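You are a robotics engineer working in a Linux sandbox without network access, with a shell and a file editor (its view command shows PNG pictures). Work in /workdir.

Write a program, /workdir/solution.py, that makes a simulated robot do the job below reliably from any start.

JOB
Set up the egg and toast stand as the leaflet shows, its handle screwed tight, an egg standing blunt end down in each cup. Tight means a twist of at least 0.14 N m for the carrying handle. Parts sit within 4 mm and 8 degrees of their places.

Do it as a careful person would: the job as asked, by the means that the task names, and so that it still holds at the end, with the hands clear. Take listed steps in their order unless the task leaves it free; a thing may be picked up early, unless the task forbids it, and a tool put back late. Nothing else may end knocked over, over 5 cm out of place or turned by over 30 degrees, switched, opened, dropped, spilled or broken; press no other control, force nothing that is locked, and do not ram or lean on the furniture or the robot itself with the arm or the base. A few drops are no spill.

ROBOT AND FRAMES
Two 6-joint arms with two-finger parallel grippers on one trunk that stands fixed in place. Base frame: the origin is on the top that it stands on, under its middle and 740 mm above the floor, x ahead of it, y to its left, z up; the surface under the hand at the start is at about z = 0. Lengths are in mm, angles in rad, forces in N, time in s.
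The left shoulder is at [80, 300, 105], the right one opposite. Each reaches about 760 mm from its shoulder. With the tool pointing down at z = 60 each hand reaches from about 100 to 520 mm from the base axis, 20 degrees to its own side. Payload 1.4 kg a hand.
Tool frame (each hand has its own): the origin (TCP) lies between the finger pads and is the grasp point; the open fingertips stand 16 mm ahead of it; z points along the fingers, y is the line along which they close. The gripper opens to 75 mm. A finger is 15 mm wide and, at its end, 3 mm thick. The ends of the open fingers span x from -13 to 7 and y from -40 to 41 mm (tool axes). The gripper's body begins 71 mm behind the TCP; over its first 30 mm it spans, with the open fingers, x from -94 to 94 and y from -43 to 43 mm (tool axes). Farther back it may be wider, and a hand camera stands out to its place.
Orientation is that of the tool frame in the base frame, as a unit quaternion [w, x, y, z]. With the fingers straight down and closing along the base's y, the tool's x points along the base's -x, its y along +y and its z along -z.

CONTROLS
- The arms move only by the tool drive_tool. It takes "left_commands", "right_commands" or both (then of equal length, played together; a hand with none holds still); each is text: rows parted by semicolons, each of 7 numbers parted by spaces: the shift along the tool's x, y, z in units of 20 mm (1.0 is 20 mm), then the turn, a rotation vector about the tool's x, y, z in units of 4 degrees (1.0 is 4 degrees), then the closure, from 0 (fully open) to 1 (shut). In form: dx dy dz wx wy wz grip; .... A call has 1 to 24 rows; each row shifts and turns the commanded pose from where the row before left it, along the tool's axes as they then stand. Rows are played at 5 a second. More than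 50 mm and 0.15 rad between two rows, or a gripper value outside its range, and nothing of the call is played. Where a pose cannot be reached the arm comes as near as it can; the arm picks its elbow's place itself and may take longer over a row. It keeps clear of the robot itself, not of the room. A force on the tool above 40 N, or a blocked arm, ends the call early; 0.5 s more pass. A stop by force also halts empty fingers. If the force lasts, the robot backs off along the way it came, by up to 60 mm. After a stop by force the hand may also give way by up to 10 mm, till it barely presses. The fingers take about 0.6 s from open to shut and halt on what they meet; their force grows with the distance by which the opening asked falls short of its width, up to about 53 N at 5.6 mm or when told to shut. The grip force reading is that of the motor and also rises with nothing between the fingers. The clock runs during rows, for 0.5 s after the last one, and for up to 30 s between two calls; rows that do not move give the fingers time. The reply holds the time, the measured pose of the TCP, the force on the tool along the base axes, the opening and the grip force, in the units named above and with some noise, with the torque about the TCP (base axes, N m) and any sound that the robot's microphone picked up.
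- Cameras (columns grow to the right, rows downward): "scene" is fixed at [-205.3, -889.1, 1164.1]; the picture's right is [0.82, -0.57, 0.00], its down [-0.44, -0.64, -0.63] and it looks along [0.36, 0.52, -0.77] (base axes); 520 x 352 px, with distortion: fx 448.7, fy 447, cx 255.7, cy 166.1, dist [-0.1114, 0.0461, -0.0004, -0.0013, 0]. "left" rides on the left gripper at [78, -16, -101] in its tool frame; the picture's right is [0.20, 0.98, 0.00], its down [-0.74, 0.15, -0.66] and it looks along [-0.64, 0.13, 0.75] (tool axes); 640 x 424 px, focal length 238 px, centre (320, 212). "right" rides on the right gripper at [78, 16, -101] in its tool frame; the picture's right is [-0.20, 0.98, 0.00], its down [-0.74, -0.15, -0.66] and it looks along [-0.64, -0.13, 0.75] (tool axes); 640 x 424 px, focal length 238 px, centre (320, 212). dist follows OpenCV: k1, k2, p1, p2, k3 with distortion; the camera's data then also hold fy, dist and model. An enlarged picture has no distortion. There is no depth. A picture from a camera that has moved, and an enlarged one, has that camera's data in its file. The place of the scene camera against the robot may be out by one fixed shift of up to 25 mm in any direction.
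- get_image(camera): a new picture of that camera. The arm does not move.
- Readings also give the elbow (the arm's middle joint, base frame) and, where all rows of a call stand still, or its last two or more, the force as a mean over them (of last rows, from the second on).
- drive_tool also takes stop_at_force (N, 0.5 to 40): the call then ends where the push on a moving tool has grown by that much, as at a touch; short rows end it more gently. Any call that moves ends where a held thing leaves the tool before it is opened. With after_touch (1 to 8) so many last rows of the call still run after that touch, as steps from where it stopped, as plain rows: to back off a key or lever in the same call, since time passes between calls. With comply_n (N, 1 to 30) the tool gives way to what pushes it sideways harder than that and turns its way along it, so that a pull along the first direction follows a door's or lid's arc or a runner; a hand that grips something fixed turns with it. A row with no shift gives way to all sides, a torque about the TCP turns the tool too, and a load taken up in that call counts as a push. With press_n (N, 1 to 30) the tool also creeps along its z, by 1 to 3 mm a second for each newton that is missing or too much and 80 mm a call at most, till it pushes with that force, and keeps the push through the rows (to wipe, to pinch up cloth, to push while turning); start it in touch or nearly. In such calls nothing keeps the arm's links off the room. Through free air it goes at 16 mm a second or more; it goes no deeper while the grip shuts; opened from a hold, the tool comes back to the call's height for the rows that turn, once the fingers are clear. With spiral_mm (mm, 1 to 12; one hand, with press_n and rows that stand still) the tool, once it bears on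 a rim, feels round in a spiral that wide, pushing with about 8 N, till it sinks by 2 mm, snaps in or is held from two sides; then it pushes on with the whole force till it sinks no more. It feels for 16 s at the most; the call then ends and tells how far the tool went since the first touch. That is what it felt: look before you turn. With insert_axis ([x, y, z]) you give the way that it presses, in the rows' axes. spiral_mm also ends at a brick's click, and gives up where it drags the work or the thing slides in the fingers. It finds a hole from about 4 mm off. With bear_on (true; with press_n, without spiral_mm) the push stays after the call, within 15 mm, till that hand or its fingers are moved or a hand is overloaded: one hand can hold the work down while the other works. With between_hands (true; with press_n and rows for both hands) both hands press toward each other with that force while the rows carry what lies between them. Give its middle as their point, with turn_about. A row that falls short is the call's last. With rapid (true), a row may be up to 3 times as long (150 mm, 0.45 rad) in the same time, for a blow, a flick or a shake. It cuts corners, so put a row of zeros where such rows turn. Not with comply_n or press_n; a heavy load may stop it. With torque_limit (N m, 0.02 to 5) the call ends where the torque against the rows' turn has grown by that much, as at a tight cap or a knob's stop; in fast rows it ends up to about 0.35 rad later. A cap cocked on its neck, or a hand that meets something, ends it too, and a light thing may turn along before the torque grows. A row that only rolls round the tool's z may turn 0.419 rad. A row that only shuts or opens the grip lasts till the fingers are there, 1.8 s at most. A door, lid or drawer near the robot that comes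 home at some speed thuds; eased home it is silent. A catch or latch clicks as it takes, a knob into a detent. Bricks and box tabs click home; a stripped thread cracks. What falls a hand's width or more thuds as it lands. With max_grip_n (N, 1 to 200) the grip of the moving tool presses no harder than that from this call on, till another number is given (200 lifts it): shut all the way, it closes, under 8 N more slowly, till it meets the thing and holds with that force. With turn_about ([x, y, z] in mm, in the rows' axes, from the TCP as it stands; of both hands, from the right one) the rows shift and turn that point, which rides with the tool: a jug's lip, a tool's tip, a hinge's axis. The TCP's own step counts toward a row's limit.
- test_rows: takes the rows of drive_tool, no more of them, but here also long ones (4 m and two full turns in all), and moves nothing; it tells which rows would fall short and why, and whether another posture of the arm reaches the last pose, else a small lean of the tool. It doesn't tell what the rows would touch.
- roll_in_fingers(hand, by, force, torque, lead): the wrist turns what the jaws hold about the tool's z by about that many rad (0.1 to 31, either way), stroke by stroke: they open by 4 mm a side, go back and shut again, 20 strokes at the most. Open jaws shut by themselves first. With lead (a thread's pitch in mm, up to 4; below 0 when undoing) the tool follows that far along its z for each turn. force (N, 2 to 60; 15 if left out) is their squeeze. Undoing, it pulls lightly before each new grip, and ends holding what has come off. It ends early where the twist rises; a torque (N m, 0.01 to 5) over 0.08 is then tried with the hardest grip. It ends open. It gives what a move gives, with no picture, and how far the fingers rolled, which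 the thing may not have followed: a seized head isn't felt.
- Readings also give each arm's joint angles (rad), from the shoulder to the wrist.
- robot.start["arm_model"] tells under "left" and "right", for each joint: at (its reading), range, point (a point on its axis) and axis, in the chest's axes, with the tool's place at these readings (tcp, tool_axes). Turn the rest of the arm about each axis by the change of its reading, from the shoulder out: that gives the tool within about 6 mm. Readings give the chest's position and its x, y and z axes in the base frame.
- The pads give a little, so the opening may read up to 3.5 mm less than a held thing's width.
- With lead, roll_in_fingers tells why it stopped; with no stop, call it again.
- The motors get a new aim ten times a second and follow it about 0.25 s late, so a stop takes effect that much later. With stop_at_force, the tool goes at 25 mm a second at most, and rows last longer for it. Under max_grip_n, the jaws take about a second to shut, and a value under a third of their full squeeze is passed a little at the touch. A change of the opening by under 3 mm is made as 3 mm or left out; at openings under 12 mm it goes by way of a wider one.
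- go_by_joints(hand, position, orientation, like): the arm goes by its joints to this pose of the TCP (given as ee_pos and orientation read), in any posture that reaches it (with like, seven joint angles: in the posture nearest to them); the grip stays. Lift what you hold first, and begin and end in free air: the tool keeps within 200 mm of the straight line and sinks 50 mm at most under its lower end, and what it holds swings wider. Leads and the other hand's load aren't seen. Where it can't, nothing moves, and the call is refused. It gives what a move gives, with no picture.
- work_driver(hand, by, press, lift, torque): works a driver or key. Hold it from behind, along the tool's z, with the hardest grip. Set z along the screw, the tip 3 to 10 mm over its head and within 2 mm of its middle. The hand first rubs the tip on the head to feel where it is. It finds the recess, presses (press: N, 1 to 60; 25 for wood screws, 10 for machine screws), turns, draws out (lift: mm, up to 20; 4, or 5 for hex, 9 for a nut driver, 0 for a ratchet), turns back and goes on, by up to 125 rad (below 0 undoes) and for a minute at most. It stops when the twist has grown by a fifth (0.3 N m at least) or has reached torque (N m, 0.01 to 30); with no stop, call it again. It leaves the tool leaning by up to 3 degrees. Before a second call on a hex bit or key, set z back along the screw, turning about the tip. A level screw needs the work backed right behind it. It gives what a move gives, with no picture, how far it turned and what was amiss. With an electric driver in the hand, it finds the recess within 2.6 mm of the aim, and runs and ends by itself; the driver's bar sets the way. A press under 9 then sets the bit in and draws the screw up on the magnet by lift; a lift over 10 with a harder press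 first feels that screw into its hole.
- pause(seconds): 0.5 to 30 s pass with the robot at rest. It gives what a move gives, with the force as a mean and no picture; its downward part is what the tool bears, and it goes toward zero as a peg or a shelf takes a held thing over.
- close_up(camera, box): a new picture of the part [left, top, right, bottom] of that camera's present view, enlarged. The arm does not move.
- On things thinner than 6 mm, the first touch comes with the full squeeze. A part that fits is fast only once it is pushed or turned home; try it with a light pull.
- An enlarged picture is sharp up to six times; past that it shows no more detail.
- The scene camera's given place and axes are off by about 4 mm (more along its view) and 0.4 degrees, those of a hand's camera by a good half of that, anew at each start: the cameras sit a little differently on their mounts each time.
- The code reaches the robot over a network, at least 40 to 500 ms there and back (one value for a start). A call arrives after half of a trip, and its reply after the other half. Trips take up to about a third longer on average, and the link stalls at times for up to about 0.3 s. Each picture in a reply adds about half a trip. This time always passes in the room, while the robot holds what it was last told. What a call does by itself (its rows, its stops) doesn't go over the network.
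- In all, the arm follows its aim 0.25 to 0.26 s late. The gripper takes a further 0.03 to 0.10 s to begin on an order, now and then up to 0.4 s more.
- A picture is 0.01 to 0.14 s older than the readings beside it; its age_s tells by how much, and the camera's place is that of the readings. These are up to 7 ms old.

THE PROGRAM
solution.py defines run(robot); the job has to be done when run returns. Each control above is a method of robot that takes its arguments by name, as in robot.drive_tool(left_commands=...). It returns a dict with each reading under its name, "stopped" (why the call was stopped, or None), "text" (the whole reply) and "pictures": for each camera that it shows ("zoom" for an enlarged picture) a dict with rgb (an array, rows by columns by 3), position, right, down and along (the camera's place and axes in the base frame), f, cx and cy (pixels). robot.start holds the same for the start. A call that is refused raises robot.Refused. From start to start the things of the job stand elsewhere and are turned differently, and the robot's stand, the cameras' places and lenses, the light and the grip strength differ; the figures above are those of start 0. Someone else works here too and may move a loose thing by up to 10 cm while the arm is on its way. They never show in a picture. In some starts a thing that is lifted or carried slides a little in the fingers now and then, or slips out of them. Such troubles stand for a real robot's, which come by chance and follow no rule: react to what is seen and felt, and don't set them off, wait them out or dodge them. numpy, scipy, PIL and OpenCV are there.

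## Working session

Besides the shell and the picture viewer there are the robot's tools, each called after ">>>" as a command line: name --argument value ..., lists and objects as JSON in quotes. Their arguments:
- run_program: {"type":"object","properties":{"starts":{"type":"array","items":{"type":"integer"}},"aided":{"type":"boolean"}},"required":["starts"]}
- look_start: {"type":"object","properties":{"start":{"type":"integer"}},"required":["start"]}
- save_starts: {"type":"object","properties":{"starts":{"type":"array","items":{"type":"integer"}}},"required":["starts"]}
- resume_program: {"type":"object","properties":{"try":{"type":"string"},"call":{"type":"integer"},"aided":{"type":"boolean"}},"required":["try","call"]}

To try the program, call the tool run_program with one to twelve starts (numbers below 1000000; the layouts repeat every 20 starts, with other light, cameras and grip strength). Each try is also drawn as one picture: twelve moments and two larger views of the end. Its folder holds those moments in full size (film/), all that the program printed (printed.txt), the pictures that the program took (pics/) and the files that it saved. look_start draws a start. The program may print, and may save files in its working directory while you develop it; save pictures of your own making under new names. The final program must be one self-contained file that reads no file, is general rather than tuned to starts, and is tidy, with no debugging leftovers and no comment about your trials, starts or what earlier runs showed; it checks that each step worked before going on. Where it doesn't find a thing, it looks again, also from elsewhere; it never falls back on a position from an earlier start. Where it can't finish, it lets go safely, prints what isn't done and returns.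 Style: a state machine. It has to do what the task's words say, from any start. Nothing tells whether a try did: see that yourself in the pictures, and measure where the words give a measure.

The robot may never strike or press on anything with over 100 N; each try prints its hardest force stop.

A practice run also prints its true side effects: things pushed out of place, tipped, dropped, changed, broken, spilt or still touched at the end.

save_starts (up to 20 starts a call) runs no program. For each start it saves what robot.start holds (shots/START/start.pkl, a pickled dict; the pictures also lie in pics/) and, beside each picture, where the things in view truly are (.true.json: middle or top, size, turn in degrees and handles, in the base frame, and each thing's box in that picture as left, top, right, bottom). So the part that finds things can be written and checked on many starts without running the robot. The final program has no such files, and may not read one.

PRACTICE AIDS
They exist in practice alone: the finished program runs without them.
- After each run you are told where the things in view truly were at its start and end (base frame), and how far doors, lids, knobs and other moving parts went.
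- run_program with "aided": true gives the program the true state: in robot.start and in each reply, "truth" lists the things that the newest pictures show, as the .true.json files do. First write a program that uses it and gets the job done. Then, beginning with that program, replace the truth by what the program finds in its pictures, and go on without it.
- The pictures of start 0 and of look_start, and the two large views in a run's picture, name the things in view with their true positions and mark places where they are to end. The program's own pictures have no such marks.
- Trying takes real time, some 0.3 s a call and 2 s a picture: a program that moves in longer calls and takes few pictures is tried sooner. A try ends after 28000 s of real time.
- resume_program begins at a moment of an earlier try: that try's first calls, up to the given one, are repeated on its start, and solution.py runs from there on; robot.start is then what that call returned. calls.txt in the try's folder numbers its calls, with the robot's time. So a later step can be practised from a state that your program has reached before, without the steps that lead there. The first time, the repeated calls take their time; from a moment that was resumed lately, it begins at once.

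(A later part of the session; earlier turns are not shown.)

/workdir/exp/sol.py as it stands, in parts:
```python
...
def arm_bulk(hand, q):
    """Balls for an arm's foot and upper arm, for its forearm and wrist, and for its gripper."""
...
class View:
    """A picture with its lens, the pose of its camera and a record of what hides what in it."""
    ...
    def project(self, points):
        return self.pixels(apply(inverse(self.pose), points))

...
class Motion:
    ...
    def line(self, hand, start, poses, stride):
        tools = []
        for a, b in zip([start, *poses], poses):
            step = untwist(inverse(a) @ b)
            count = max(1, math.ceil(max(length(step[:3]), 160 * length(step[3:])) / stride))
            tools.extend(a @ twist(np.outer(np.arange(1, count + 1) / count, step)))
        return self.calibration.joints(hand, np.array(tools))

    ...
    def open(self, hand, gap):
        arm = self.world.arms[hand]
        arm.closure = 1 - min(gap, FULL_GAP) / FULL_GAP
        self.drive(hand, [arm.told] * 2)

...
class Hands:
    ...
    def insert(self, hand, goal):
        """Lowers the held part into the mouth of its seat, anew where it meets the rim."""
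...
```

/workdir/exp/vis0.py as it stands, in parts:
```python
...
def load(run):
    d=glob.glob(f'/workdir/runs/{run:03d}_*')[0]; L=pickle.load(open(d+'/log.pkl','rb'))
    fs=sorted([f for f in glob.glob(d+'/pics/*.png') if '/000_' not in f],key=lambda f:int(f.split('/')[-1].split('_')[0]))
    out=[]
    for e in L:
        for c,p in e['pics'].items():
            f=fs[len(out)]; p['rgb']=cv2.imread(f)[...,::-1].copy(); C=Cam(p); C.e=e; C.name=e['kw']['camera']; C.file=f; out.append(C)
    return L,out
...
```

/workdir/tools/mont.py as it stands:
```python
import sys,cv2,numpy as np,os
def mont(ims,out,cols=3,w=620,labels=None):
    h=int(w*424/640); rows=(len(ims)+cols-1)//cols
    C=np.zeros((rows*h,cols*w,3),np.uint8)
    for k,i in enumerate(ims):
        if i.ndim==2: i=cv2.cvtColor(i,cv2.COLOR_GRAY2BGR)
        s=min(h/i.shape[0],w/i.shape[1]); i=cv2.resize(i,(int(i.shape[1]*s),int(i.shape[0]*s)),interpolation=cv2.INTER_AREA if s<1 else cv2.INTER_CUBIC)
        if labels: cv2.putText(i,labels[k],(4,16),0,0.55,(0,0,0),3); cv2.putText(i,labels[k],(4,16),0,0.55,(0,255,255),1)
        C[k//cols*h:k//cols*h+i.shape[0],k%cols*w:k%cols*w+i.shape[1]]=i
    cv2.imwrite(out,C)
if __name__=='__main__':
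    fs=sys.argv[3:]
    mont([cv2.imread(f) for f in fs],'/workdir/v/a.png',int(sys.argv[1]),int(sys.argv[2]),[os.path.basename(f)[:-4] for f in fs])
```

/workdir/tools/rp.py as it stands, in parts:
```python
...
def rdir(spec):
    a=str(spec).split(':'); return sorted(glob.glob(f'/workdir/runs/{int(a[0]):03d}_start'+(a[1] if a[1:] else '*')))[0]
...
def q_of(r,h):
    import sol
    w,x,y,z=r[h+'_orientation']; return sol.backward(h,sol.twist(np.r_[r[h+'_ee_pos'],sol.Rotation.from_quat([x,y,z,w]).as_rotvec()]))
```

```bash
cd /workdir && ls runs/025_start9 | head; sed -n '1,400p' runs/025_start9/log.txt 2>/dev/null | awk '$1>=36 && $1<=141' | grep -v "sight\|fallen?\|==" | cut -c1-210 | head -c 9000; ls runs/025_start9/*.txt; cat tools/fits.py | head -40; cat exp/d3.py
```

```text
calls.pkl
calls.txt
film
film.png
fits.pkl
log.txt
pics
printed.txt
snaps.pkl
solution.py
36 78s refit cup base [0.54 1.54 -1.98] [-7.7 7.9 0.3] [0.26 0.24 0.27] [98, 74, 95] sd [0.65 0.57 0.49] #44
36 78s refit cup base [0.18 1.10 0.66] [-11.4 -0.5 -0.0] [0.21 0.22] [98, 95] sd [0.66 0.60 0.69] #45
36 78s refit cup base [0.29 0.78 -0.21] [0.6 5.5 -0.1] [0.12 0.37 0.27] [50, 43, 95] sd [0.71 0.59 0.57] #46
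36 78s refit cup base [0.65 0.28 1.01] [4.7 8.5 -0.1] [0.27 0.40] [95, 43] sd [0.81 0.73 1.31] #47
36 78s refit cup base [0.00 0.00 0.00] [0.00 0.00 0.00] [0.00 0.00 0.00] [0, 0, 0] sd [1.1 1.1 3.0] #48
36 78s refit cup base [0.14 -0.09 -0.97] [1.32 0.69 0.05] [0.00 0.00 0.25] [0, 0, 55] sd [0.97 0.91 1.58] #49
36 78s refit cup base [0.14 -0.09 -0.97] [1.37 0.66 0.05] [0.00 0.25] [0, 55] sd [0.97 0.91 1.58] #50
36 78s FALLEN cup [202.3 -471.9 24.5] 72.75 -125.96 [0.62 0.95 0.96] #61
36 78s refit egg table [0.82 0.68 0.39] [-2.0 -28.3 0.2] [1.00] [55] sd [0.52 0.40 0.89] #62
36 78s refit egg table [-0.57 0.25 0.18] [-6.7 5.2 -0.4] [1.00] [54] sd [0.43 0.46 0.89] #63
36 78s refit cup table [0.09 -0.04 0.07] [15.8 3.4 -1.7] [0.53] [115] sd [0.21 0.94 0.23] #64
36 78s refit egg table [-0.76 -1.15 0.57] [-18.9 7.2 -0.6] [1.00] [55] sd [0.48 0.52 0.92] #65
36 78s refit egg table [0.22 -1.74 0.94] [9.4 -1.2 -0.1] [1.00] [51] sd [0.58 0.38 0.80] #66
36 78s refit egg table [-0.74 -1.36 0.90] [-7.4 -3.6 -1.1] [0.98] [52] sd [0.77 0.57 1.04] #67
36 78s refit egg table [0.93 -1.86 -0.13] [9.4 -9.6 0.7] [1.00] [55] sd [0.74 0.68 1.06] #68
36 78s refit egg table [0.48 0.38 -0.12] [12.7 -24.3 0.1] [1.00] [55] sd [0.73 0.69 1.00] #69
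36 78s refit egg table [0.48 0.01 -0.09] [6.3 -12.8 0.2] [1.00] [55] sd [0.77 0.68 1.05] #70
36 78s refit cup table [0.59 -1.40 0.02] [8.3 -16.9 0.5] [0.99] [108] sd [0.60 0.43 1.12] #71
36 78s refit cup table [-0.56 0.60 -0.21] [16.4 -19.5 -0.7] [0.98] [107] sd [0.53 0.49 1.11] #72
36 78s refit salt pot table [2.05 -2.98 -0.23] [7.3 -13.9 0.7] [0.95] [101] sd [0.67 0.30 1.13] #73
36 78s refit egg table [-0.03 0.28 -0.06] [2.4 8.8 0.3] [0.98] [56] sd [0.79 0.70 0.97] #74
42 98s refit cup base [0.00 0.00 0.00] [0.00 0.00 0.00] [0.00 0.00 0.00] [0, 0, 0] sd [1.1 1.1 3.0] #80
42 98s refit cup base [-0.1 1.1 -3.1] [-13.6 -3.1 0.0] [0.00 0.26 0.30] [0, 87, 54] sd [0.77 0.70 0.87] #81
42 98s refit cup base [0.59 0.99 -1.78] [-11.7 -0.0 -0.1] [0.22 0.28] [87, 54] sd [0.75 0.68 0.88] #82
42 98s refit cup base [0.00 0.00 0.00] [0.00 0.00 0.00] [0.00 0.00 0.00] [0, 0, 0] sd [1.1 1.1 3.0] #83
42 98s refit cup base [0.2 1.3 4.6] [-13.6 -2.5 0.0] [0.00 0.34 0.00] [0, 47, 0] sd [1.08 0.76 0.66] #84
42 98s refit cup base [0.2 1.3 4.5] [-13.7 -2.4 0.0] [0.00 0.34] [0, 47] sd [1.08 0.76 0.66] #85
42 98s FALLEN cup [202.5 -471.4 24.3] 72.46 -126.12 [0.91 0.96 0.97] #104
42 98s refit egg table [-0.43 -0.25 0.29] [-18.2 18.8 -0.4] [1.00] [53] sd [0.73 0.73 0.94] #105
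42 98s refit egg table [-0.39 -0.19 -1.17] [-22.3 27.1 -0.2] [1.00] [55] sd [0.43 0.49 0.91] #106
42 98s refit cup table [-0.30 0.20 1.26] [-18.9 6.0 -0.6] [0.92] [109] sd [0.31 0.36 0.51] #107
42 98s refit cup table [-0.57 0.63 -1.22] [3.1 4.6 -0.5] [0.79] [98] sd [0.64 0.54 0.80] #108
42 98s refit handle table [0.17 -1.51 -1.57] [2.98 1.48 -0.32] [0.77] [130] sd [0.86 2.06 0.85] #109
42 98s refit egg table [0.80 0.24 0.22] [-2.3 -21.1 0.3] [1.00] [50] sd [0.98 0.63 1.10] #110
42 98s refit egg table [-0.52 0.64 0.49] [7.5 12.9 0.0] [0.94] [48] sd [1.53 0.69 1.14] #111
42 98s refit cup table [0.41 0.26 -0.37] [7.0 0.4 0.4] [0.98] [114] sd [0.77 0.31 0.78] #112
42 98s refit cup table [0.95 0.51 1.95] [5.5 -12.2 0.1] [0.92] [102] sd [0.39 0.37 0.73] #113
42 98s refit salt pot table [4.0 -0.5 -2.7] [-12.0 0.3 3.1] [0.90] [111] sd [1.42 0.38 1.06] #114
42 98s refit cup table [0.02 -0.30 -0.67] [-6.7 -2.0 -1.0] [0.94] [112] sd [0.38 0.62 0.90] #115
42 98s refit egg table [-0.00 -0.29 -0.14] [16.0 -15.2 -0.1] [1.00] [55] sd [0.75 0.73 0.97] #116
42 98s refit egg table [0.54 0.06 -0.11] [5.1 -14.5 0.2] [1.00] [55] sd [0.77 0.74 0.93] #117
42 98s refit egg table [1.48 -0.25 -0.06] [20.8 -43.5 0.5] [1.00] [55] sd [0.79 0.73 0.95] #118
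42 98s refit cup table [-0.34 -0.76 -0.02] [11.5 -7.4 -0.2] [0.98] [107] sd [0.57 0.44 1.03] #119
42 98s refit cup table [-0.36 -0.91 0.09] [8.3 -4.8 0.0] [0.96] [105] sd [0.52 0.49 1.02] #120
42 98s refit salt pot table [-2.19 0.77 -0.27] [9.9 -3.4 -1.3] [0.95] [100] sd [0.64 0.33 1.04] #121
42 98s refit cup table [-0.44 1.77 0.23] [10.2 -7.5 -1.1] [0.94] [99] sd [0.57 0.53 1.24] #122
42 98s refit cup table [0.38 -0.63 0.87] [-2.53 0.18 -0.10] [0.96] [113] sd [0.36 0.87 0.87] #123
42 98s PLAN cup right 44.50 58 [-1.3 5.0 40.9] to base [93.0 40.0] 0 False 4.19
44 112s refit cup table [-0.32 1.50 0.68] [8.8 2.1 4.2] [0.90] [115] sd [0.16 0.55 0.08] #126
44 112s refit egg table [-1.05 1.39 0.14] [37.5 46.7 -0.9] [1.00] [50] sd [0.46 0.59 0.61] #127
44 112s refit egg table [-1.00 0.53 0.44] [-4.2 39.1 -0.7] [1.00] [55] sd [0.38 0.41 0.54] #128
46 115s refit cup table [0.96 -0.50 0.25] [-5.3 -1.5 -0.0] [0.68] [116] sd [0.13 0.30 0.17] #130
46 115s refit egg table [-0.14 -0.42 -0.45] [-2.3 15.6 -0.4] [1.00] [48] sd [0.40 0.58 0.36] #131
46 115s refit egg table [0.38 -0.54 -1.17] [13.8 11.7 0.6] [1.00] [57] sd [0.26 0.27 0.33] #132
48 119s gripped cup 43.50 [0.3 1.8 -3.2]
50 120s refit cup right [0.88 -0.04 0.34] [-137.0 -45.6 1.1] [0.77] [84] sd [0.12 0.40 0.09] #133
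52 126s refit cup right [0.17 -1.56 -0.05] [-31.0 -5.3 13.6] [0.58] [83] sd [0.08 0.26 0.06] #135
53 128s   lined [0.1 0.2 18.2] [1.10 0.40 2.46]
54 128s refit cup right [-0.04 -0.24 -0.06] [-4.4 2.8 27.5] [0.60] [75] sd [0.06 0.34 0.06] #137
54 128s hover [-0.5 0.1 18.6] [-3.7 5.7 28.6]
55 130s tap [0.4 -1.4 11.7] [-2.6 6.5 9.8] [-0.70 -0.70 1.10]
56 133s home [0.7 -2.3 7.4] [-11.9 6.0 6.5] [-7.8 3.0 11.3]
57 134s home [1.0 -2.3 6.9] [-12.5 2.6 10.2] [-9.8 3.3 14.0]
58 136s home [0.3 -2.0 5.2] [-11.5 5.2 5.0] [-9.5 2.5 16.0]
60 136s refit cup right [-2.4 8.8 2.4] [39.1 28.5 2.6] [0.63] [59] sd [0.15 0.29 0.05] #139
60 136s rests [-1.8 6.4 10.1] [22.5 32.4 8.6]
61 144s watch [-0.85 0.74 1.41 0.01 0.80 -1.33]
63 144s refit cup right [-0.10 -0.28 0.00] [-5.5 0.9 9.4] [0.56 0.22] [61, 32] sd [0.14 0.15 0.04] #142
63 144s refit cup right [1.6 -7.2 -0.3] [-23.6 4.6 -10.4] [0.51 0.23] [59, 26] sd [0.14 0.20 0.05] #143
63 144s SETBACK the cup does not show in the fingers
69 155s refit cup right [1.7 -7.4 -1.0] [-40.6 -12.3 -26.4] [0.77] [79] sd [0.13 0.56 0.11] #148
71 157s refit cup right [-0.08 -0.15 0.12] [-2.6 9.9 10.0] [0.61] [84] sd [0.06 0.29 0.06] #150
72 160s   lined [0.8 0.4 17.5] [3.6 3.0 6.4]
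74 162s   lined [1.3 -0.0 18.5] [-0.8 -2.4 3.4]
76 164s   lined [1.7 0.1 19.6] [-0.5 -3.4 6.0]
78 166s   lined [2.1 -0.6 20.2] [-2.5 -3.3 7.8]
80 167s   lined [0.7 -0.3 19.7] [-1.43 -0.66 2.54]
81 167s refit cup right [-0.00 -0.12 -0.01] [0.03 1.19 2.22] [0.51] [85] sd [0.06 0.25 0.06] #152
81 167s refit cup right [0.15 0.49 0.09] [4.9 -15.8 21.2] [0.58] [84] sd [0.06 0.24 0.05] #153
81 167s hover [0.8 0.3 20.4] [4.1 -15.4 23.8]
82 170s tap [1.2 -0.4 9.5] [-1.7 -1.6 8.1] [-0.70 -0.40 1.20]
83 171s home [0.6 -1.3 7.6] [-10.3 -4.0 5.3] [-9.6 3.9 13.0]
84 173s home [1.6 -1.1 6.3] [-15.8 -2.3 8.0] [-10.5 2.8 14.7]
85 174s home [0.7 -1.7 5.0] [-16.1 -1.4 5.4] [-11.5 2.5 14.4]
87 175s refit cup right [-0.88 -0.11 2.00] [-17.5 20.9 -0.7] [0.48] [60] sd [0.16 0.59 0.09] #155
87 175s refit cup right [-2.9 8.5 3.0] [17.9 51.8 -3.0] [0.53] [57] sd [0.18 0.40 0.06] #156
87 175s SETBACK the cup does not show in the fingers
92 181s refit cup right [-1.15 2.06 2.16] [-12.4 38.6 -25.6] [0.72] [78] sd [0.12 0.52 0.12] #161
94 185s refit cup right [0.07 -0.67 -0.06] [-10.6 6.5 5.6] [0.52] [82] sd [0.06 0.26 0.06] #163
94 185s refit cup right [0.08 -0.40 -0.03] [-8.8 6.2 1.4] [0.51] [81] sd [0.06 0.26 0.05] #164
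94 185s SETBACK the cup does not show in the fingers
99 191s refit cup right [0.02 -0.40 -0.07] [-4.7 -0.6 24.1] [0.66] [79] sd [0.09 0.38 0.08] #169
101 193s refit cup right [0.14 2.26 0.41] [39.2 8.4 -20.0] [0.47] [80] sd [0.07 0.19 0.07] #171
101 193s refit cup right [0.11 -0.38 -0.05] [-7.9 9.9 16.5] [0.54] [80] sd [0.06 0.29 0.06] #172
101 193s SETBACK the cup does not show in the fingers
117 229s refit cup base [0.00 0.00 0.00] [0.00 0.00 0.00] [0.00 0.00 0.00] [0, 0, 0] sd [1.1 1.1 3.0] #184
117 229s refit cup base [0.2 -0.1 -4.5] [0.77 -2.32 0.09] [0.27 0.00 0.23] [91, 0, 31] sd [0.73 0.67 0.49] #185
117 229s refit cup base [0.2 -0.1 -4.5] [0.80 -2.58 0.08] [0.23 0.27] [31, 91] sd [0.73 0.67 0.49] #186
117 229s refit cup base [-0.7 -0.5 -3.4] [-8.0 -5.3 -0.2] [0.28 0.00 0.24] [47, 0, 94] sd [0.64 0.64 0.50] #187
117 229s refit cup base [-0.7 -0.4 -3.4] [-8.9 -5.5 -0.2] [0.26 0.28] [94, 47] sd [0.63 0.64 0.49] #188
117 229s refit cup base [0.76 -1.61 0.99] [7.2 7.7 0.2] [0.24 0.30 0.27] [25, 98, 94] sd [0.54 0.53 0.25] #189
117 229s refit cup base [0.51 -1.86 0.78] [9.7 6.5 0.2] [0.29 0.27] [94, 98] sd [0.54 0.54 0.25] #190
117 229s FALLEN cup [216.0 -25.8 24.4] 80.68 59.96 [0.75 0.61 0.00runs/025_start9/calls.txt
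runs/025_start9/log.txt
runs/025_start9/printed.txt
# tools/fits.py run[:start] cols width id id ... ; id = fit number, or pN = picture N, or cN = picture of call N
from rp import *
d=rdir(sys.argv[1]); F=pickle.load(open(d+'/fits.pkl','rb')); P=pics(d); ims=[]; L=[]
for a in sys.argv[4:]:
    if a[0]=='c':
        r=pickle.load(open(d+'/calls.pkl','rb'))[1][int(a[1:])-1][2]; ims.append(cv2.imread(P[list(r['pictures'].values())[0]['number']])); L.append(a); continue
    if a[0]=='p': ims.append(cv2.imread(P[int(a[1:])])); L.append(a); continue
    full=a[-1]=='f'; line,views=F[int(a.rstrip('f'))]
    for n,uv,uv0 in views:
        im=cv2.imread(pfile(d,n,P)); lo=np.zeros(2,int)
        if len(uv) and not full:
            lo=np.maximum(uv.min(0)-40,0).astype(int); hi=(uv.max(0)+40).astype(int); im=im[lo[1]:hi[1],lo[0]:hi[0]]
        w=int(sys.argv[3]); s=min(w/im.shape[1],w*424/640/im.shape[0]); im=cv2.resize(im,None,fx=s,fy=s,interpolation=cv2.INTER_CUBIC)
        for U,col,r in ((uv0[::2],(0,0,255),10),(uv,(0,255,0),16)):
            for u in U: cv2.circle(im,tuple(np.round(((u-lo+0.5)*s-0.5)*16).astype(int)),r,col,-1,cv2.LINE_AA,4)
        ims.append(im); L.append(f'#{a} p{n}')
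if os.path.exists('/workdir/v/a.png'): os.remove('/workdir/v/a.png')
mont(ims,'/workdir/v/a.png',int(sys.argv[2]),int(sys.argv[3]),L)
SKIP=("handle","hoop","salt pot","spoon",8,9,12,13)
DROPS={("egg","lift",1):None,("egg","lift",3):(-35,25,0,0,0,0),("cup","lift",1):(60,40,60,0.2,0.2,0)}
```

```bash
cd /workdir && python3 tools/mont.py 4 380 $(for i in $(seq 0 19); do ls shots/$i/pics/*scene.png; done) && cat shots/9/pics/*scene*.true.json | head -c 1500
```

```text
{"time_s": 0.0, "things": [{"name": "cruet base", "centre": [279.0, -283.0, 17.0], "size": [246.0, 152.0, 34.0], "yaw": -92.0, "tilt": 0, "foot_top_z": [0.0, 34.0], "box": [255, 127, 320, 198]}, {"name": "toast hoop", "centre": [301.0, 108.0, 47.0], "size": [5.0, 66.0, 85.0], "yaw": -87.0, "tilt": 0, "foot_top_z": [4.0, 89.0], "box": [211, 74, 226, 93]}, {"name": "egg cup", "centre": [173.0, -497.0, 25.0], "size": [45.0, 45.0, 42.0], "yaw": -90.0, "tilt": 0, "foot_top_z": [4.0, 46.0], "box": [292, 213, 307, 230]}, {"name": "boiled egg", "centre": [362.0, -464.0, 31.0], "size": [42.0, 42.0, 54.0], "yaw": 107.0, "tilt": 0, "foot_top_z": [4.0, 59.0], "box": [331, 175, 344, 189]}, {"name": "egg spoon", "centre": [128.0, 93.0, 57.0], "size": [24.0, 9.0, 105.0], "yaw": -87.0, "tilt": 0, "foot_top_z": [4.0, 109.0], "box": [176, 95, 183, 113]}, {"name": "toast hoop", "centre": [304.0, 63.0, 47.0], "size": [5.0, 66.0, 85.0], "yaw": -87.0, "tilt": 0, "foot_top_z": [4.0, 89.0], "box": [219, 81, 233, 100]}, {"name": "egg cup", "centre": [173.0, -580.0, 25.0], "size": [45.0, 45.0, 42.0], "yaw": -90.0, "tilt": 0, "foot_top_z": [4.0, 46.0], "box": [311, 232, 327, 250]}, {"name": "boiled egg", "centre": [285.0, -500.0, 31.0], "size": [42.0, 42.0, 54.0], "yaw": -90.0, "tilt": 0, "foot_top_z": [4.0, 59.0], "box": [321, 196, 334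, 210]}, {"name": "egg spoon", "centre": [132.0, 33.0, 57.0], "size": [24.0, 9.0, 105.0], "yaw": -87.0, "tilt": 0, "foot_top_z": [4.0, 109.0], "box": [186, 105, 193, 123
```

View /workdir/v/a.png

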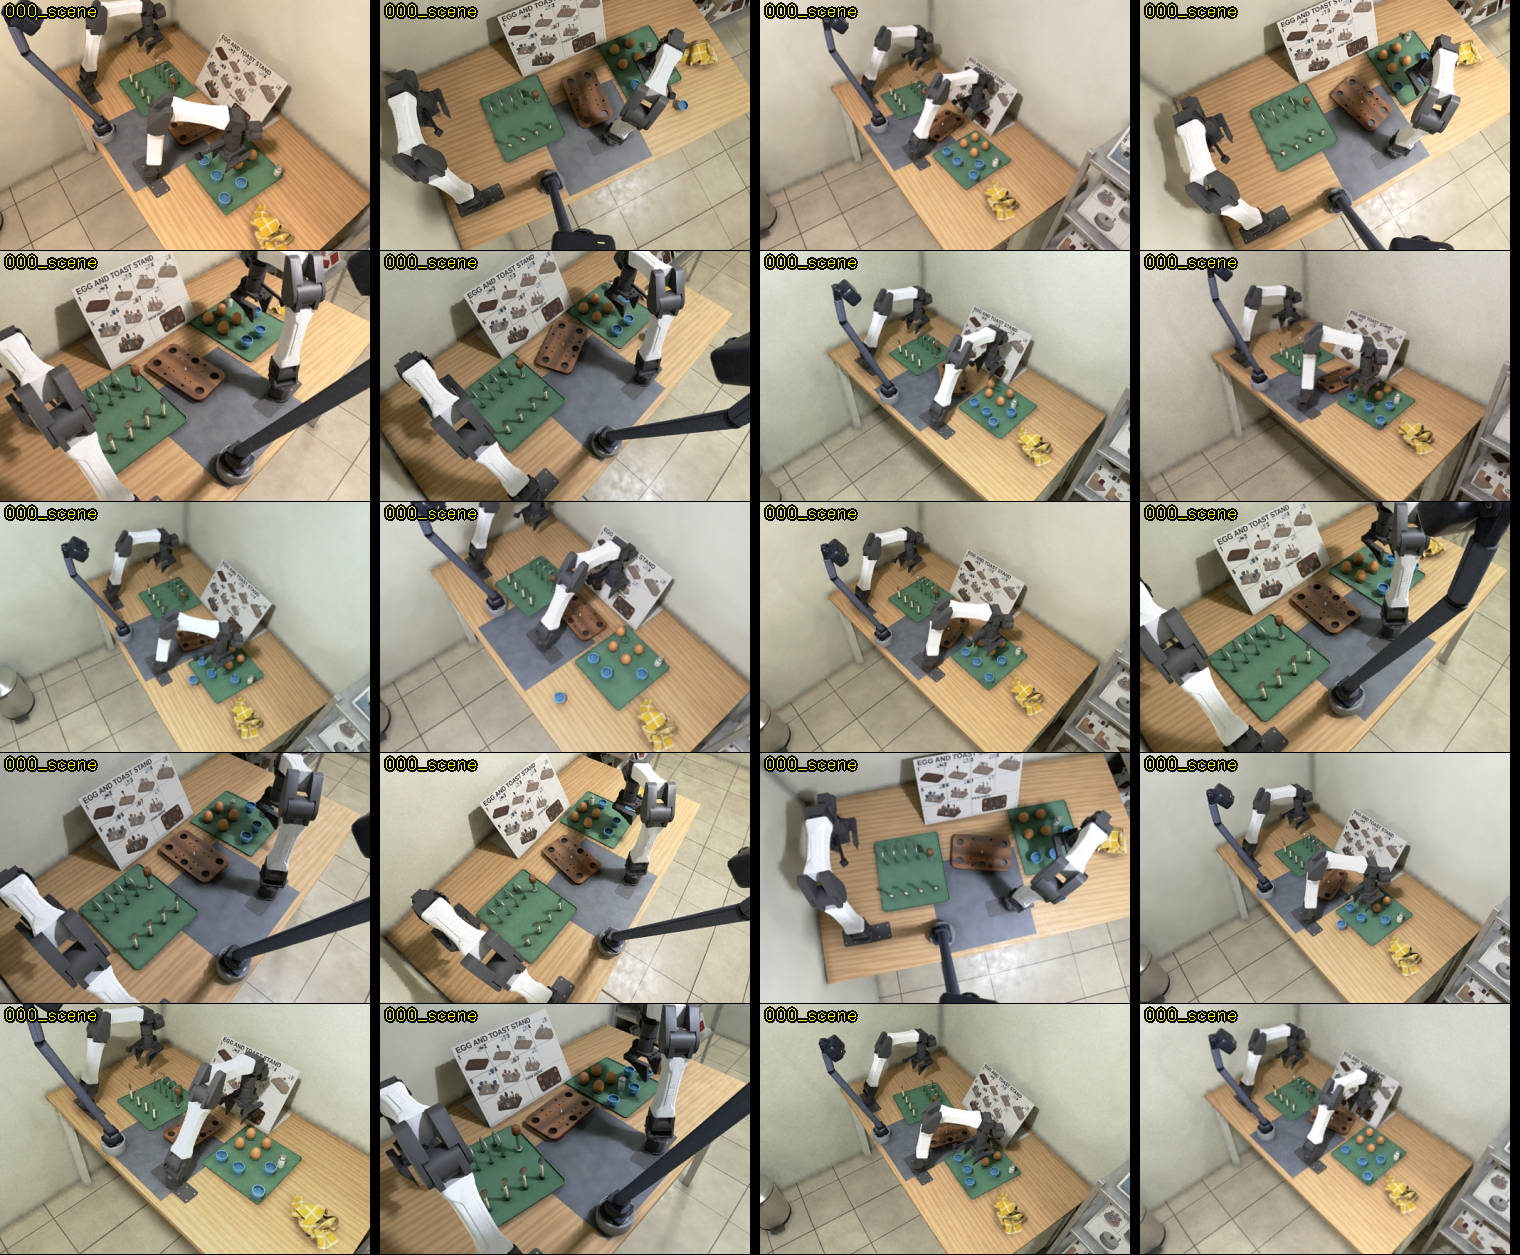

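```bash
cd /workdir && cat tools/rp.py | head -c 3500; cat src/1_geometry.py | sed -n '85,163p'; grep -n "def arm_bulk" -A22 src/2_shapes.py; awk '$1>=117 && $1<=145' runs/025_start9/log.txt | grep -v "sight\|fallen?\|refit [es]\|refit cup base" | cut -c1-200 | head -40
```

```text
# replay helpers
import sys,glob,json,pickle,time,os,cv2,numpy as np
sys.path[:0]=['/workdir/exp','/workdir/tools']
from mont import mont
def rdir(spec):
    a=str(spec).split(':'); return sorted(glob.glob(f'/workdir/runs/{int(a[0]):03d}_start'+(a[1] if a[1:] else '*')))[0]
def pics(d): return (pickle.load(open(d+'/before.pkl','rb')) if os.path.exists(d+'/before.pkl') else [])+sorted([f for f in glob.glob(d+'/pics/*.png') if '/000_' not in f],key=lambda f:int(f.split('/')[-1].split('_')[0]))
def pfile(d,n,P=None): return os.path.dirname(pics(d)[0])+f'/000_{n}.png' if isinstance(n,str) else (P or pics(d))[n]
def rgb(f): return cv2.imread(f)[...,::-1].copy()
class End(BaseException): pass
class Replay:
    class Refused(Exception): pass
    def __init__(s,spec,upto=10**9):
        s.d=rdir(spec); s.start,s.calls=pickle.load(open(s.d+'/calls.pkl','rb')); s.P=pics(s.d); s.i=s.k=0; s.upto=min(upto,len(s.calls))
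        for c,p in s.start['pictures'].items(): p['rgb']=rgb(pfile(s.d,c))
    def __getattr__(s,name):
        if name.startswith('__'): raise AttributeError(name)
        def call(**kw):
            if s.i>=s.upto: raise End()
            n,k,r=s.calls[s.i]; s.i+=1
            if n!=name: print('diverged at',s.i,n,name); raise End()
            if isinstance(r,str): raise s.Refused(r)
            r=dict(r,pictures={c:dict(p) for c,p in r['pictures'].items()})
            for p in r['pictures'].values(): p['rgb']=rgb(s.P[s.k]); s.k+=1
            return r
        return call
def snap_job(spec,call):
    import sol
    r=Replay(spec); job=sol.Job(r); S=pickle.load(open(r.d+'/snaps.pkl','rb')); call=max(k for k in S if k<=call)
    st=sol.dev_restore(job,S[call]); r.i=call; r.k=sum(len(x['pictures']) for _,_,x in r.calls[:call] if not isinstance(x,str))
    return job,st
def view_at(job,call):
    """steps the arms to a picture call and develops it"""
    r=job.robot
    while r.i<call:
        n,k,rep=r.calls[r.i]
        try: rep=getattr(r,n)()
        except r.Refused: continue
        if not rep['pictures']: job.motion.take_in(rep)
    return job.eyes.develop(k['camera'],list(rep['pictures'].values())[0])
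def q_of(r,h):
    import sol
    w,x,y,z=r[h+'_orientation']; return sol.backward(h,sol.twist(np.r_[r[h+'_ee_pos'],sol.Rotation.from_quat([x,y,z,w]).as_rotvec()]))


def tilt_of(T):
    return math.acos(min(1.0, max(-1.0, T[2, 2])))


def bearing(v):
    return math.atan2(v[1], v[0])


def spread(shifts, turns, frame=None):
    """The covariance of a twist, from standard deviations along and about the axes of a frame."""
    cov = np.diag(np.r_[np.broadcast_to(shifts, 3), np.broadcast_to(turns, 3)] ** 2.0)
    if frame is None:
        return cov
    R, p = frame[:3, :3], frame[:3, 3]
    A = np.block([[R, np.cross(p, R.T).T], [np.zeros((3, 3)), R]])
    return A @ cov @ A.T


# ---------------------------------------------------------------- arm kinematics
# Joints: yaw, shoulder, elbow, wrist pitch, wrist side swing, roll.

SIDE = {"left": 1.0, "right": -1.0}
OTHER = {"left": "right", "right": "left"}
ARM_FOOT = {hand: np.array([60.0, 300 * side, 105.0]) for hand, side in SIDE.items()}
JOINT_MIN = np.array([-2.58, -1.535, 0.36, -1.535, -1.535, -2.059])
JOINT_MAX = np.array([2.58, 2.059, 3.054, 1.535, 1.535, 2.059])
SHOULDER, UPPER_ARM, WRIST = 20.0, 264.0, 74.0
FOREARM = np.array([-60.0, 0, 245.0])
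HAND = np.array([44.0, 0, 166.3])
POINT_DOWN = np.diag([-1.0, 1, -1, 1])


def arm_frames(hand, q):
    """The frames of shoulder, elbow, wrist pitch, wrist swing and tool."""
    shoulder = shift(ARM_FOOT[hand]) @ turn(Z, q[..., 0]) @ shift(SHOULDER * X) @ turn(Y, q[..., 1])
    elbow = shoulder @ shift(UPPER_ARM * Z) @ turn(Y, q[..., 2])
    pitch = elbow @ shift(FOREARM) @ turn(Y, q[..., 3])
    swing = pitch @ shift(WRIST * Z) @ turn(X, q[..., 4])
    return shoulder, elbow, pitch, swing, swing @ turn(Z, q[..., 5]) @ shift(HAND)


def forward(hand, q):
    return arm_frames(hand, q)[-1]


def backward(hand, T):
    """The joint angles of one tool pose or many; NaN where the arm is too short."""
    w = apply(T, -HAND) - ARM_FOOT[hand]
    yaw = np.arctan2(w[..., 1], w[..., 0])
    R = turn(Z, -yaw) @ T
    swing = -np.arcsin(np.clip(R[..., 1, 2], -1, 1))
    slope = np.arctan2(R[..., 0, 2], R[..., 2, 2]) % (2 * math.pi)
    roll = np.arctan2(R[..., 1, 0], R[..., 1, 1])
    r = np.hypot(w[..., 0], w[..., 1]) - SHOULDER - WRIST * np.sin(slope)
    z = w[..., 2] - WRIST * np.cos(slope)
    fore = length(FOREARM)
    c = (r * r + z * z - UPPER_ARM ** 2 - fore ** 2) / (2 * UPPER_ARM * fore)
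    bend = np.arccos(np.where(abs(c) <= 1, c, np.nan))
    shoulder = np.arctan2(r, z) - np.arctan2(fore * np.sin(bend), UPPER_ARM + fore * c)
    elbow = bend - math.atan2(FOREARM[0], FOREARM[2])
    return np.stack([yaw, shoulder, elbow, slope - shoulder - elbow, swing, roll], -1)


def joint_room(q):
    """How far the nearest joint is from its end, negative if out of reach; a nearly straight elbow counts little."""
    return np.nan_to_num(np.minimum((q - JOINT_MIN) * [1, 1, 0.2, 1, 1, 1], JOINT_MAX - q).min(-1), nan=-1.0)


def pointing(azimuth, tilt, roll=0.0):
    """The tool pointing down, tilted toward an azimuth; without roll its camera is on the low side."""
    return turn(Z, azimuth) @ turn(Y, -np.asarray(tilt, float)) @ POINT_DOWN @ turn(Z, roll)


def grid(*axes):
    return [a.ravel() for a in np.meshgrid(*axes, indexing="ij")]


193:def arm_bulk(hand, q):
194-    """Balls for an arm's foot and upper arm, for its forearm and wrist, and for its gripper."""
195-    shoulder, elbow, _, swing, tool = arm_frames(hand, q)
196-    foot = np.broadcast_to(shift(ARM_FOOT[hand]), tool.shape)
197-    gripper = balls([[-44, 0, -125], [-20, 0, -80], [-68, 0, -80], [-25, 0, -35], [0, 0, -5], CAMERA_PLACE[hand]],
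198-                    [45, 62, 62, 52, 42, 22])
199-    return (np.concatenate([placed(foot, balls([[0, 0, -70], [0, 0, 0]], 55)),
200-                            placed(shoulder, balls(np.linspace(60 * Z, UPPER_ARM * Z, 4), 48))], -2),
201-            np.concatenate([placed(elbow, balls(np.linspace([-50, 0, 50], FOREARM, 4), 44)),
202-                            placed(swing, balls([[0, 0, 0], [-60, 0, 0]], 45))], -2),
203-            placed(tool, gripper))
204-
205-
117 229s FALLEN cup [216.0 -25.8 24.4] 80.68 59.96 [0.75 0.61 0.00] #197
119 238s refit cup table [0.66 -1.24 2.29] [-41.8 16.0 -5.3] [0.74] [116] sd [0.22 0.90 0.22] #201
119 238s refit handle table [1.45 -0.20 0.50] [1.5 8.6 -0.1] [0.88] [130] sd [0.42 0.29 0.68] #202
119 238s refit cup table [-0.43 2.78 -1.41] [0.7 17.8 -1.6] [0.89] [115] sd [0.32 1.90 0.72] #203
119 238s refit cup table [0.29 -0.72 0.09] [2.3 -19.5 -5.5] [0.80] [115] sd [0.33 0.87 0.13] #204
119 238s refit cup table [0.08 -1.67 0.45] [-19.9 55.5 2.0] [0.85] [115] sd [0.36 0.77 0.11] #205
119 238s == choose
119 238s PLAN cup left 44.50 58 [0.0 7.8 36.7] to table [360.0 251.8] 75 True 5.05
119 238s == fetch
122 252s refit cup table [0.97 -1.06 1.33] [-103.7 -16.8 0.3] [0.88] [111] sd [0.28 0.27 0.31] #208
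124 255s refit cup table [0.36 -0.70 0.68] [-37.1 5.9 -0.2] [0.90] [101] sd [0.44 0.37 0.23] #210
126 259s gripped cup 44.10 [-1.6 0.8 -3.5]
127 260s == place
128 260s refit cup left [-0.21 0.11 0.12] [-1.4 4.4 -0.9] [0.99] [68] sd [0.45 0.38 0.28] #211
130 266s refit cup left [-0.23 0.42 -0.29] [15.5 7.1 1.2] [0.71] [68] sd [0.20 0.16 0.10] #212
135 273s == check
137 273s refit cup table [2.50 -1.39 -0.88] [-46.6 18.6 -1.3] [0.66 0.33] [111, 107] sd [0.09 0.10 0.10] #213
137 273s SETBACK the cup is not where it was let go
137 273s == recover
140 278s == choose
140 278s == look_for_part
141 283s   ! drive_tool ['the left forearm leant on something, up to 40 N', 'hardest press of base, trunk or arm so far: 37 N', 'stopped in row 18 (left hand): the arm was blocked (forearm on somethin
142 284s   ! go_by_joints ['hardest press of base, trunk or arm so far: 37 N']
142 284s SETBACK the left arm was stopped: stopped in row 18 (left hand): the arm was blocked (forearm on something outside); the commanded pose is now the measured one
142 284s == recover
143 287s   ! drive_tool ['hardest press of base, trunk or arm so far: 37 N']
144 287s == choose
144 287s == look_for_part
145 291s   ! drive_tool ['the left forearm leant on something, up to 14 N', 'hardest press of base, trunk or arm so far: 37 N', 'stopped in row 13 (left hand): the arm was blocked; the commanded pose 
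```

```bash
cd /workdir && python3 tools/fits.py 25:9 3 480 130 133 135 139 142 152 164 171
```

```text
(no output)
```

View /workdir/v/a.png

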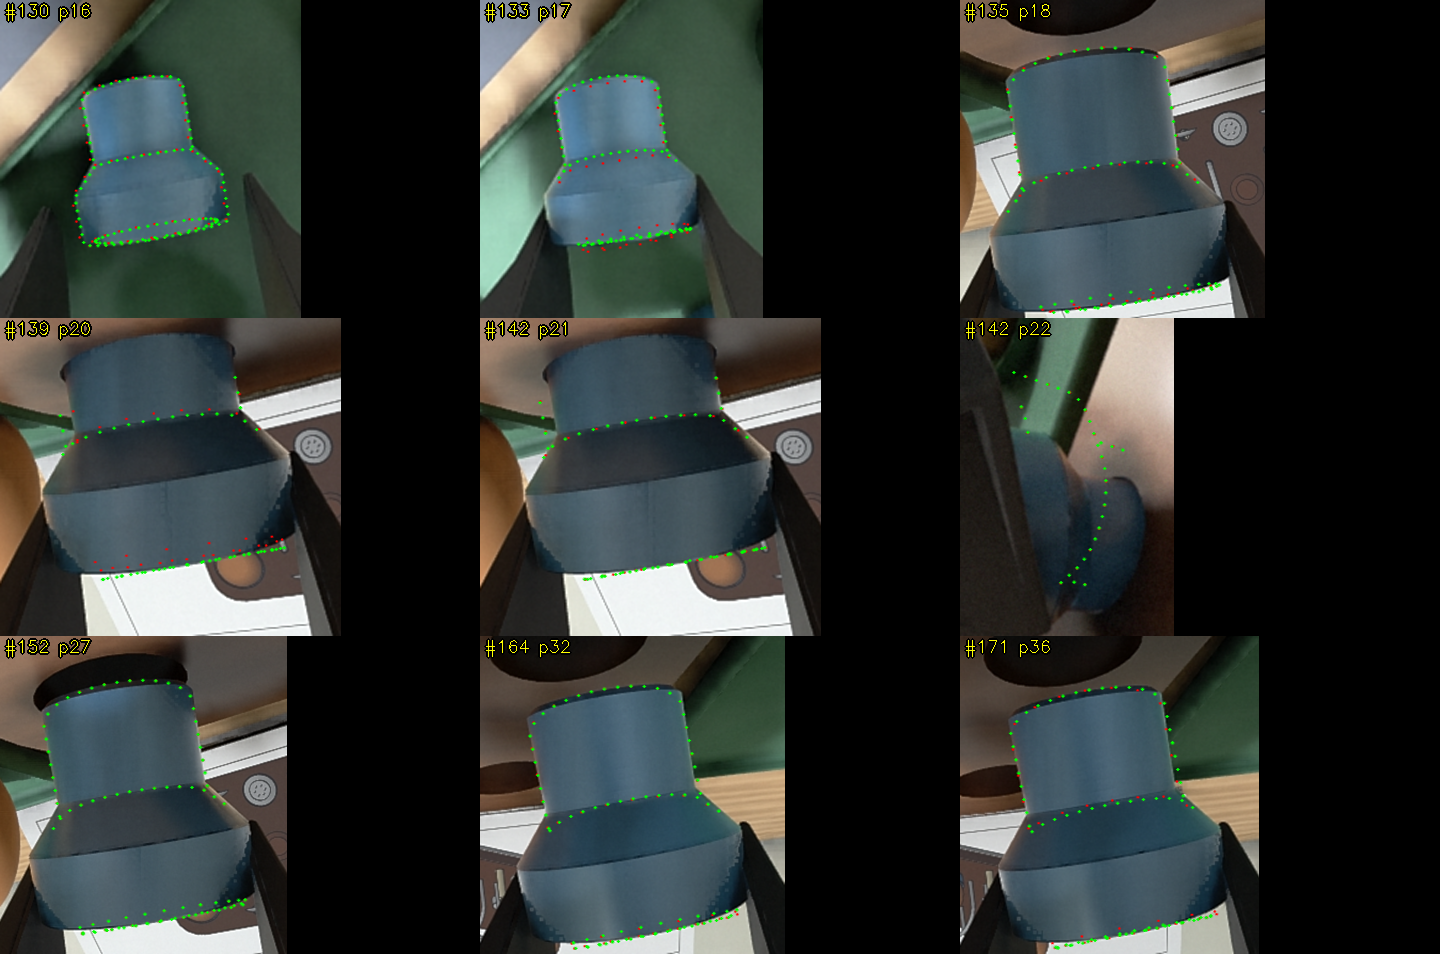

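```bash
cd /workdir && cat > /tmp/w.py <<'E'
import sys; sys.path.insert(0,'/workdir/tools')
from rp import *
import sol
np.set_printoptions(precision=1,suppress=True)
start,calls=pickle.load(open(rdir('25:9')+'/calls.pkl','rb'))
for i,(n,k,r) in enumerate(calls[138:160],139):
    if isinstance(r,str) or r['pictures']: continue
    q=q_of(r,'left'); B=sol.arm_bulk('left',q)
    print(i,n,q.round(2).tolist(),[round((b[:,1]+b[:,3]).max()) for b in B],(r['stopped'] or '')[:20])
# largest y reached by left arm in all runs w/o touching
for d in sorted(glob.glob('/workdir/runs/02[0-4]_*'))+sorted(glob.glob('/workdir/runs/01[6-9]_*')):
    try: start,calls=pickle.load(open(d+'/calls.pkl','rb'))
    except: continue
    m=0;x=0
    for n,k,r in calls:
        if isinstance(r,str) or r['pictures']: continue
        B=np.vstack(sol.arm_bulk('left',q_of(r,'left'))); m=max(m,(B[:,1]+B[:,3]).max())
        B=np.vstack(sol.arm_bulk('right',q_of(r,'right'))); x=min(x,(B[:,1]-B[:,3]).min())
    print(d[14:],round(m),round(x),end=' | ')
E
python3 /tmp/w.py | head -c 4000
```

```text
139 drive_tool [0.0, -0.35, 1.5, 1.4, -0.0, -0.0] [355, 345, 362] 
141 drive_tool [0.34, 0.04, 1.62, 1.41, 0.48, -0.88] [358, 460, 442] stopped in row 18 (l
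142 go_by_joints [0.34, 0.04, 1.62, 1.42, 0.49, -0.89] [358, 459, 441] 
143 drive_tool [0.0, -0.35, 1.5, 1.4, 0.01, 0.0] [355, 346, 362] 
145 drive_tool [0.34, 0.04, 1.62, 1.42, 0.34, -0.62] [358, 459, 450] stopped in row 13 (l
146 go_by_joints [0.33, 0.04, 1.62, 1.41, 0.34, -0.62] [358, 458, 449] 
147 drive_tool [-0.01, -0.35, 1.5, 1.4, -0.01, 0.0] [355, 344, 362] 
149 drive_tool [0.34, 0.04, 1.62, 1.42, 0.51, -0.92] [358, 460, 440] stopped in row 18 (l
150 go_by_joints [0.34, 0.04, 1.62, 1.42, 0.51, -0.92] [358, 459, 439] 
151 drive_tool [-0.0, -0.36, 1.5, 1.4, -0.0, -0.01] [355, 344, 362] 
153 drive_tool [0.34, 0.04, 1.62, 1.42, 0.34, -0.63] [358, 459, 450] stopped in row 13 (l
154 go_by_joints [0.34, 0.04, 1.62, 1.42, 0.34, -0.63] [358, 459, 450] 
155 drive_tool [0.01, -0.35, 1.5, 1.4, 0.01, 0.0] [355, 346, 363] 
157 drive_tool [0.34, 0.04, 1.62, 1.42, 0.49, -0.9] [358, 460, 441] stopped in row 18 (l
158 go_by_joints [0.34, 0.04, 1.62, 1.42, 0.49, -0.9] [358, 459, 440] 
159 drive_tool [-0.0, -0.35, 1.5, 1.4, -0.01, -0.0] [355, 344, 362] 
020_start22 427 -707 | 020_start24 464 -742 | 020_start26 434 -606 | 020_start53 363 -775 | 021_start27 365 -785 | 021_start29 368 -795 | 021_start42 367 -428 | 021_start46 434 -543 | 022_start38 378 -691 | 022_start40 431 -664 | 022_start43 364 -753 | 022_start45 376 -745 | 022_start62 426 -724 | 022_start66 431 -628 | 023_start10 364 -756 | 023_start14 368 -781 | 023_start17 363 -739 | 023_start8 364 -780 | 024_start12 371 -703 | 024_start15 474 -774 | 024_start16 399 -509 | 024_start19 365 -555 | 016_start0 365 -539 | 016_start1 362 -623 | 016_start3 363 -630 | 016_start5 374 -679 | 017_start13 363 -686 | 017_start3 364 -755 | 018_start13 363 -622 | 018_start20 365 -687 | 018_start21 363 -623 | 018_start28 376 -709 | 019_start33 392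 -806 | 019_start41 364 -766 | 
```

```bash
cd /workdir && cat > /tmp/w2.py <<'E'
import sys; sys.path.insert(0,'/workdir/tools')
from rp import *
import sol
ims=[];L=[]
for s in range(20):
    st=pickle.load(open(f'/workdir/shots/{s}/start.pkl','rb'))
    p=st['pictures']['left']
    v=sol.View('left',p); v.pose=v.reported
    ys=np.arange(560,200,-1.5); xs=np.arange(700,100,-2.5)
    P=np.stack([*np.meshgrid(xs,ys,indexing='ij'),np.zeros((len(xs),len(ys)))],-1)
    uv=v.project(P.reshape(-1,3)).reshape(len(xs),len(ys),2).astype(np.float32)
    im=cv2.remap(np.ascontiguousarray(p['rgb'][...,::-1]),uv[...,0],uv[...,1],cv2.INTER_LINEAR)
    for y in (350,400,450,500):
        c=int((560-y)/1.5); cv2.line(im,(c,len(xs)-30),(c,len(xs)),(0,0,255) if y==450 else (255,0,0),1); cv2.line(im,(c,100),(c,108),(0,0,255) if y==450 else (255,0,0),1)
    ims.append(im);L.append(str(s))
W=np.vstack([np.hstack(ims[i*5:i*5+5]) for i in range(4)])
cv2.imwrite('/workdir/v/a.png',W)
E
python3 /tmp/w2.py; sed -n 1,135p src/2_shapes.py
```

```text
# ---------------------------------------------------------------- shapes
# A part's frame has its origin under its middle and z along its axis; hoops and spoon bowls lie in x-z.

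ANYHOW, BRIGHTER, OFF_GREEN = [(0, 0, 0)] * 2, [(1, 0, 0)] * 2, [(0.3, 0.9, 0)] * 2
ONTO_WOOD = [(0.9, 0.4, 0), (0, 0.6, 0.2)]


def ring(radius, z, count=48, centre=(0, 0)):
    a = np.arange(count) * 2 * math.pi / count
    return np.stack([centre[0] + radius * np.cos(a), centre[1] + radius * np.sin(a), np.full(count, float(z))], 1)


def lathe(*profile, count=48):
    return np.vstack([ring(radius, z, count) for z, radius in profile])


def balls(points, radius):
    points = np.asarray(points, float).reshape(-1, 3)
    return np.column_stack([points, np.broadcast_to(radius, len(points))])


def box(xs, ys, zs):
    return np.stack(grid(xs, ys, zs), 1).astype(float)


def polygon(points):
    """The indices of the convex outline of flat points, counterclockwise."""
    return cv2.convexHull(points.astype(np.float32), returnPoints=False)[:, 0]


class Shape:
    """Something to look for: convex pieces and sharp lines, with balls that stand for it in collision tests.

    The contrasts tell how the tones may change outward over a line and over a piece's outline.
    """

    def __init__(self, pieces, lines=None, bulk=None, contrasts=(ANYHOW, ANYHOW), spacing=2.5, roughness=0.1):
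        self.pieces, self.bulk, self.contrasts, self.spacing = pieces, bulk, np.array(contrasts, float), spacing
        self.lines = lines if lines is not None else (np.zeros((0, 3)), np.zeros((0, 3)))
        self.roughness = spread(roughness, roughness / 150)
        points = np.vstack(self.pieces)
        self.corners = box(*np.stack([points.min(0), points.max(0)], 1))
        self.middle = self.corners.mean(0)
        self.lowest = -np.inf

    def above(self, height):
        """The same shape with all below a height sunk out of sight."""
        shape = copy.copy(self)
        shape.lowest = height
        return shape

    def edges(self, eye):
        """Points on the edges that an eye in the shape's frame sees, lines first, and the edges' directions there."""
        along = unit(self.middle - eye)
        across = unit(np.cross(along, X if abs(along[0]) < 0.8 else Y))
        axes = np.stack([across, np.cross(along, across), along], 1)

        def flat(points):
            seen = (points - eye) @ axes
            return 1000 * seen[:, :2] / seen[:, 2:]

        outlines = [piece[polygon(flat(piece))] for piece in self.pieces]
        outlines.sort(key=lambda outline: length(outline.mean(0) - eye))
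        points, directions = [self.lines[0]], [self.lines[1]]
        for i, outline in enumerate(outlines):
            loop = np.vstack([outline, outline[:1]])
            run = np.r_[0, np.cumsum(length(np.diff(flat(loop), axis=0)))] * length(self.middle - eye) / 1000
            at = np.arange(0.5, run[-1] - 0.5, self.spacing)
            before, here, after = (np.stack([np.interp(at + d, run, c) for c in loop.T], 1) for d in (-0.5, 0, 0.5))
            seen = np.ones(len(at), bool)
            for nearer in outlines[:i]:
                corners = flat(nearer)
                sides, to = np.roll(corners, -1, 0) - corners, flat(here)[:, None] - corners
                seen &= (sides[:, 0] * to[..., 1] - sides[:, 1] * to[..., 0] < -length(sides)).any(1)
            points.append(here[seen])
            directions.append(unit(before - after)[seen])
        return np.vstack(points), np.vstack(directions)


class Wire(Shape):
    """A round wire along a path, with flat ends."""

    def __init__(self, path, radius):
        self.path, self.radius = path, radius
        self.run = unit(np.gradient(path, axis=0))
        puff = radius * np.vstack([np.eye(3), -np.eye(3)])
        pieces = [(path[i:i + 7, None] + puff).reshape(-1, 3) for i in range(0, len(path) - 1, 6)]
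        super().__init__(pieces, bulk=balls(path[1:-1], radius))

    def edges(self, eye):
        seen = np.cumsum(length(np.cross(self.run, unit(self.path - eye))) ** 2 * 1.3)
        apart = 1 + np.flatnonzero(np.diff(seen[:-1].astype(int)))
        path, run = self.path[apart], self.run[apart]
        side = self.radius * unit(np.cross(run, path - eye))
        points, directions = [path + side, path - side], [run, run]
        for end in self.path[[0, -1]]:
            facing = unit((eye - end) * [1, 1, 0]) * np.sign(eye[2] - end[2])
            outward = apply(turn(Z, np.linspace(-0.7, 0.7, 7)), facing)
            points.append(end + 0.72 * self.radius * outward)
            directions.append(np.cross(Z, outward))
        return np.vstack(points), np.vstack(directions)


def circles(*specs):
    """Lines along level circles, each given as x, y, z, radius."""
    counts = [int(12 + 1.3 * spec[3]) for spec in specs]
    points = [ring(radius, z, n, (x, y)) for (x, y, z, radius), n in zip(specs, counts)]
    return np.vstack(points), np.vstack([np.cross(Z, ring(1, 0, n)) for n in counts])


def slab(half, bottom, top, corner):
    return np.vstack([ring(corner, z, 16, (half - corner) * quarter) for quarter in QUARTERS for z in (bottom, top)])


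def hoop_path():
    leg = np.array([[30.0, 0, z] for z in np.linspace(0, 52.5, 19)[:-1]])
    a = np.linspace(0, math.pi, 33)
    arch = np.stack([30 * np.cos(a), 0 * a, 52.5 + 30 * np.sin(a)], 1)
    return np.vstack([leg, arch, leg[::-1] * [-1, 1, 1]])


def egg_profile():
    a = np.linspace(0, math.pi / 2, 12)
    return [*zip(23 - 23.5 * np.cos(a[2:]), 21 * np.sin(a[2:])), *zip(23 + 31.5 * np.sin(a), 21 * np.cos(a))]


def spoon_bowl():
    a = np.linspace(0, math.pi, 21)
    return lathe(*zip(88 - 18 * np.cos(a), 12 * np.sin(a)), count=32) * [1, 0.2, 1]


# The base's frame lies in the middle of its top, a tray's under its middle. The rack is the tray with sockets.
BASE_TOP, BASE_THICKNESS, HOLE_DEPTH, STUD_HEIGHT = 24.0, 18.0, 16.0, 10.0
TRAY_FLOOR, TRAY_RIM = 4.0, 9.0
BASE_HALF, TRAY_HALF = np.array([123.0, 76.0]), np.array([154.5, 139.7])
```

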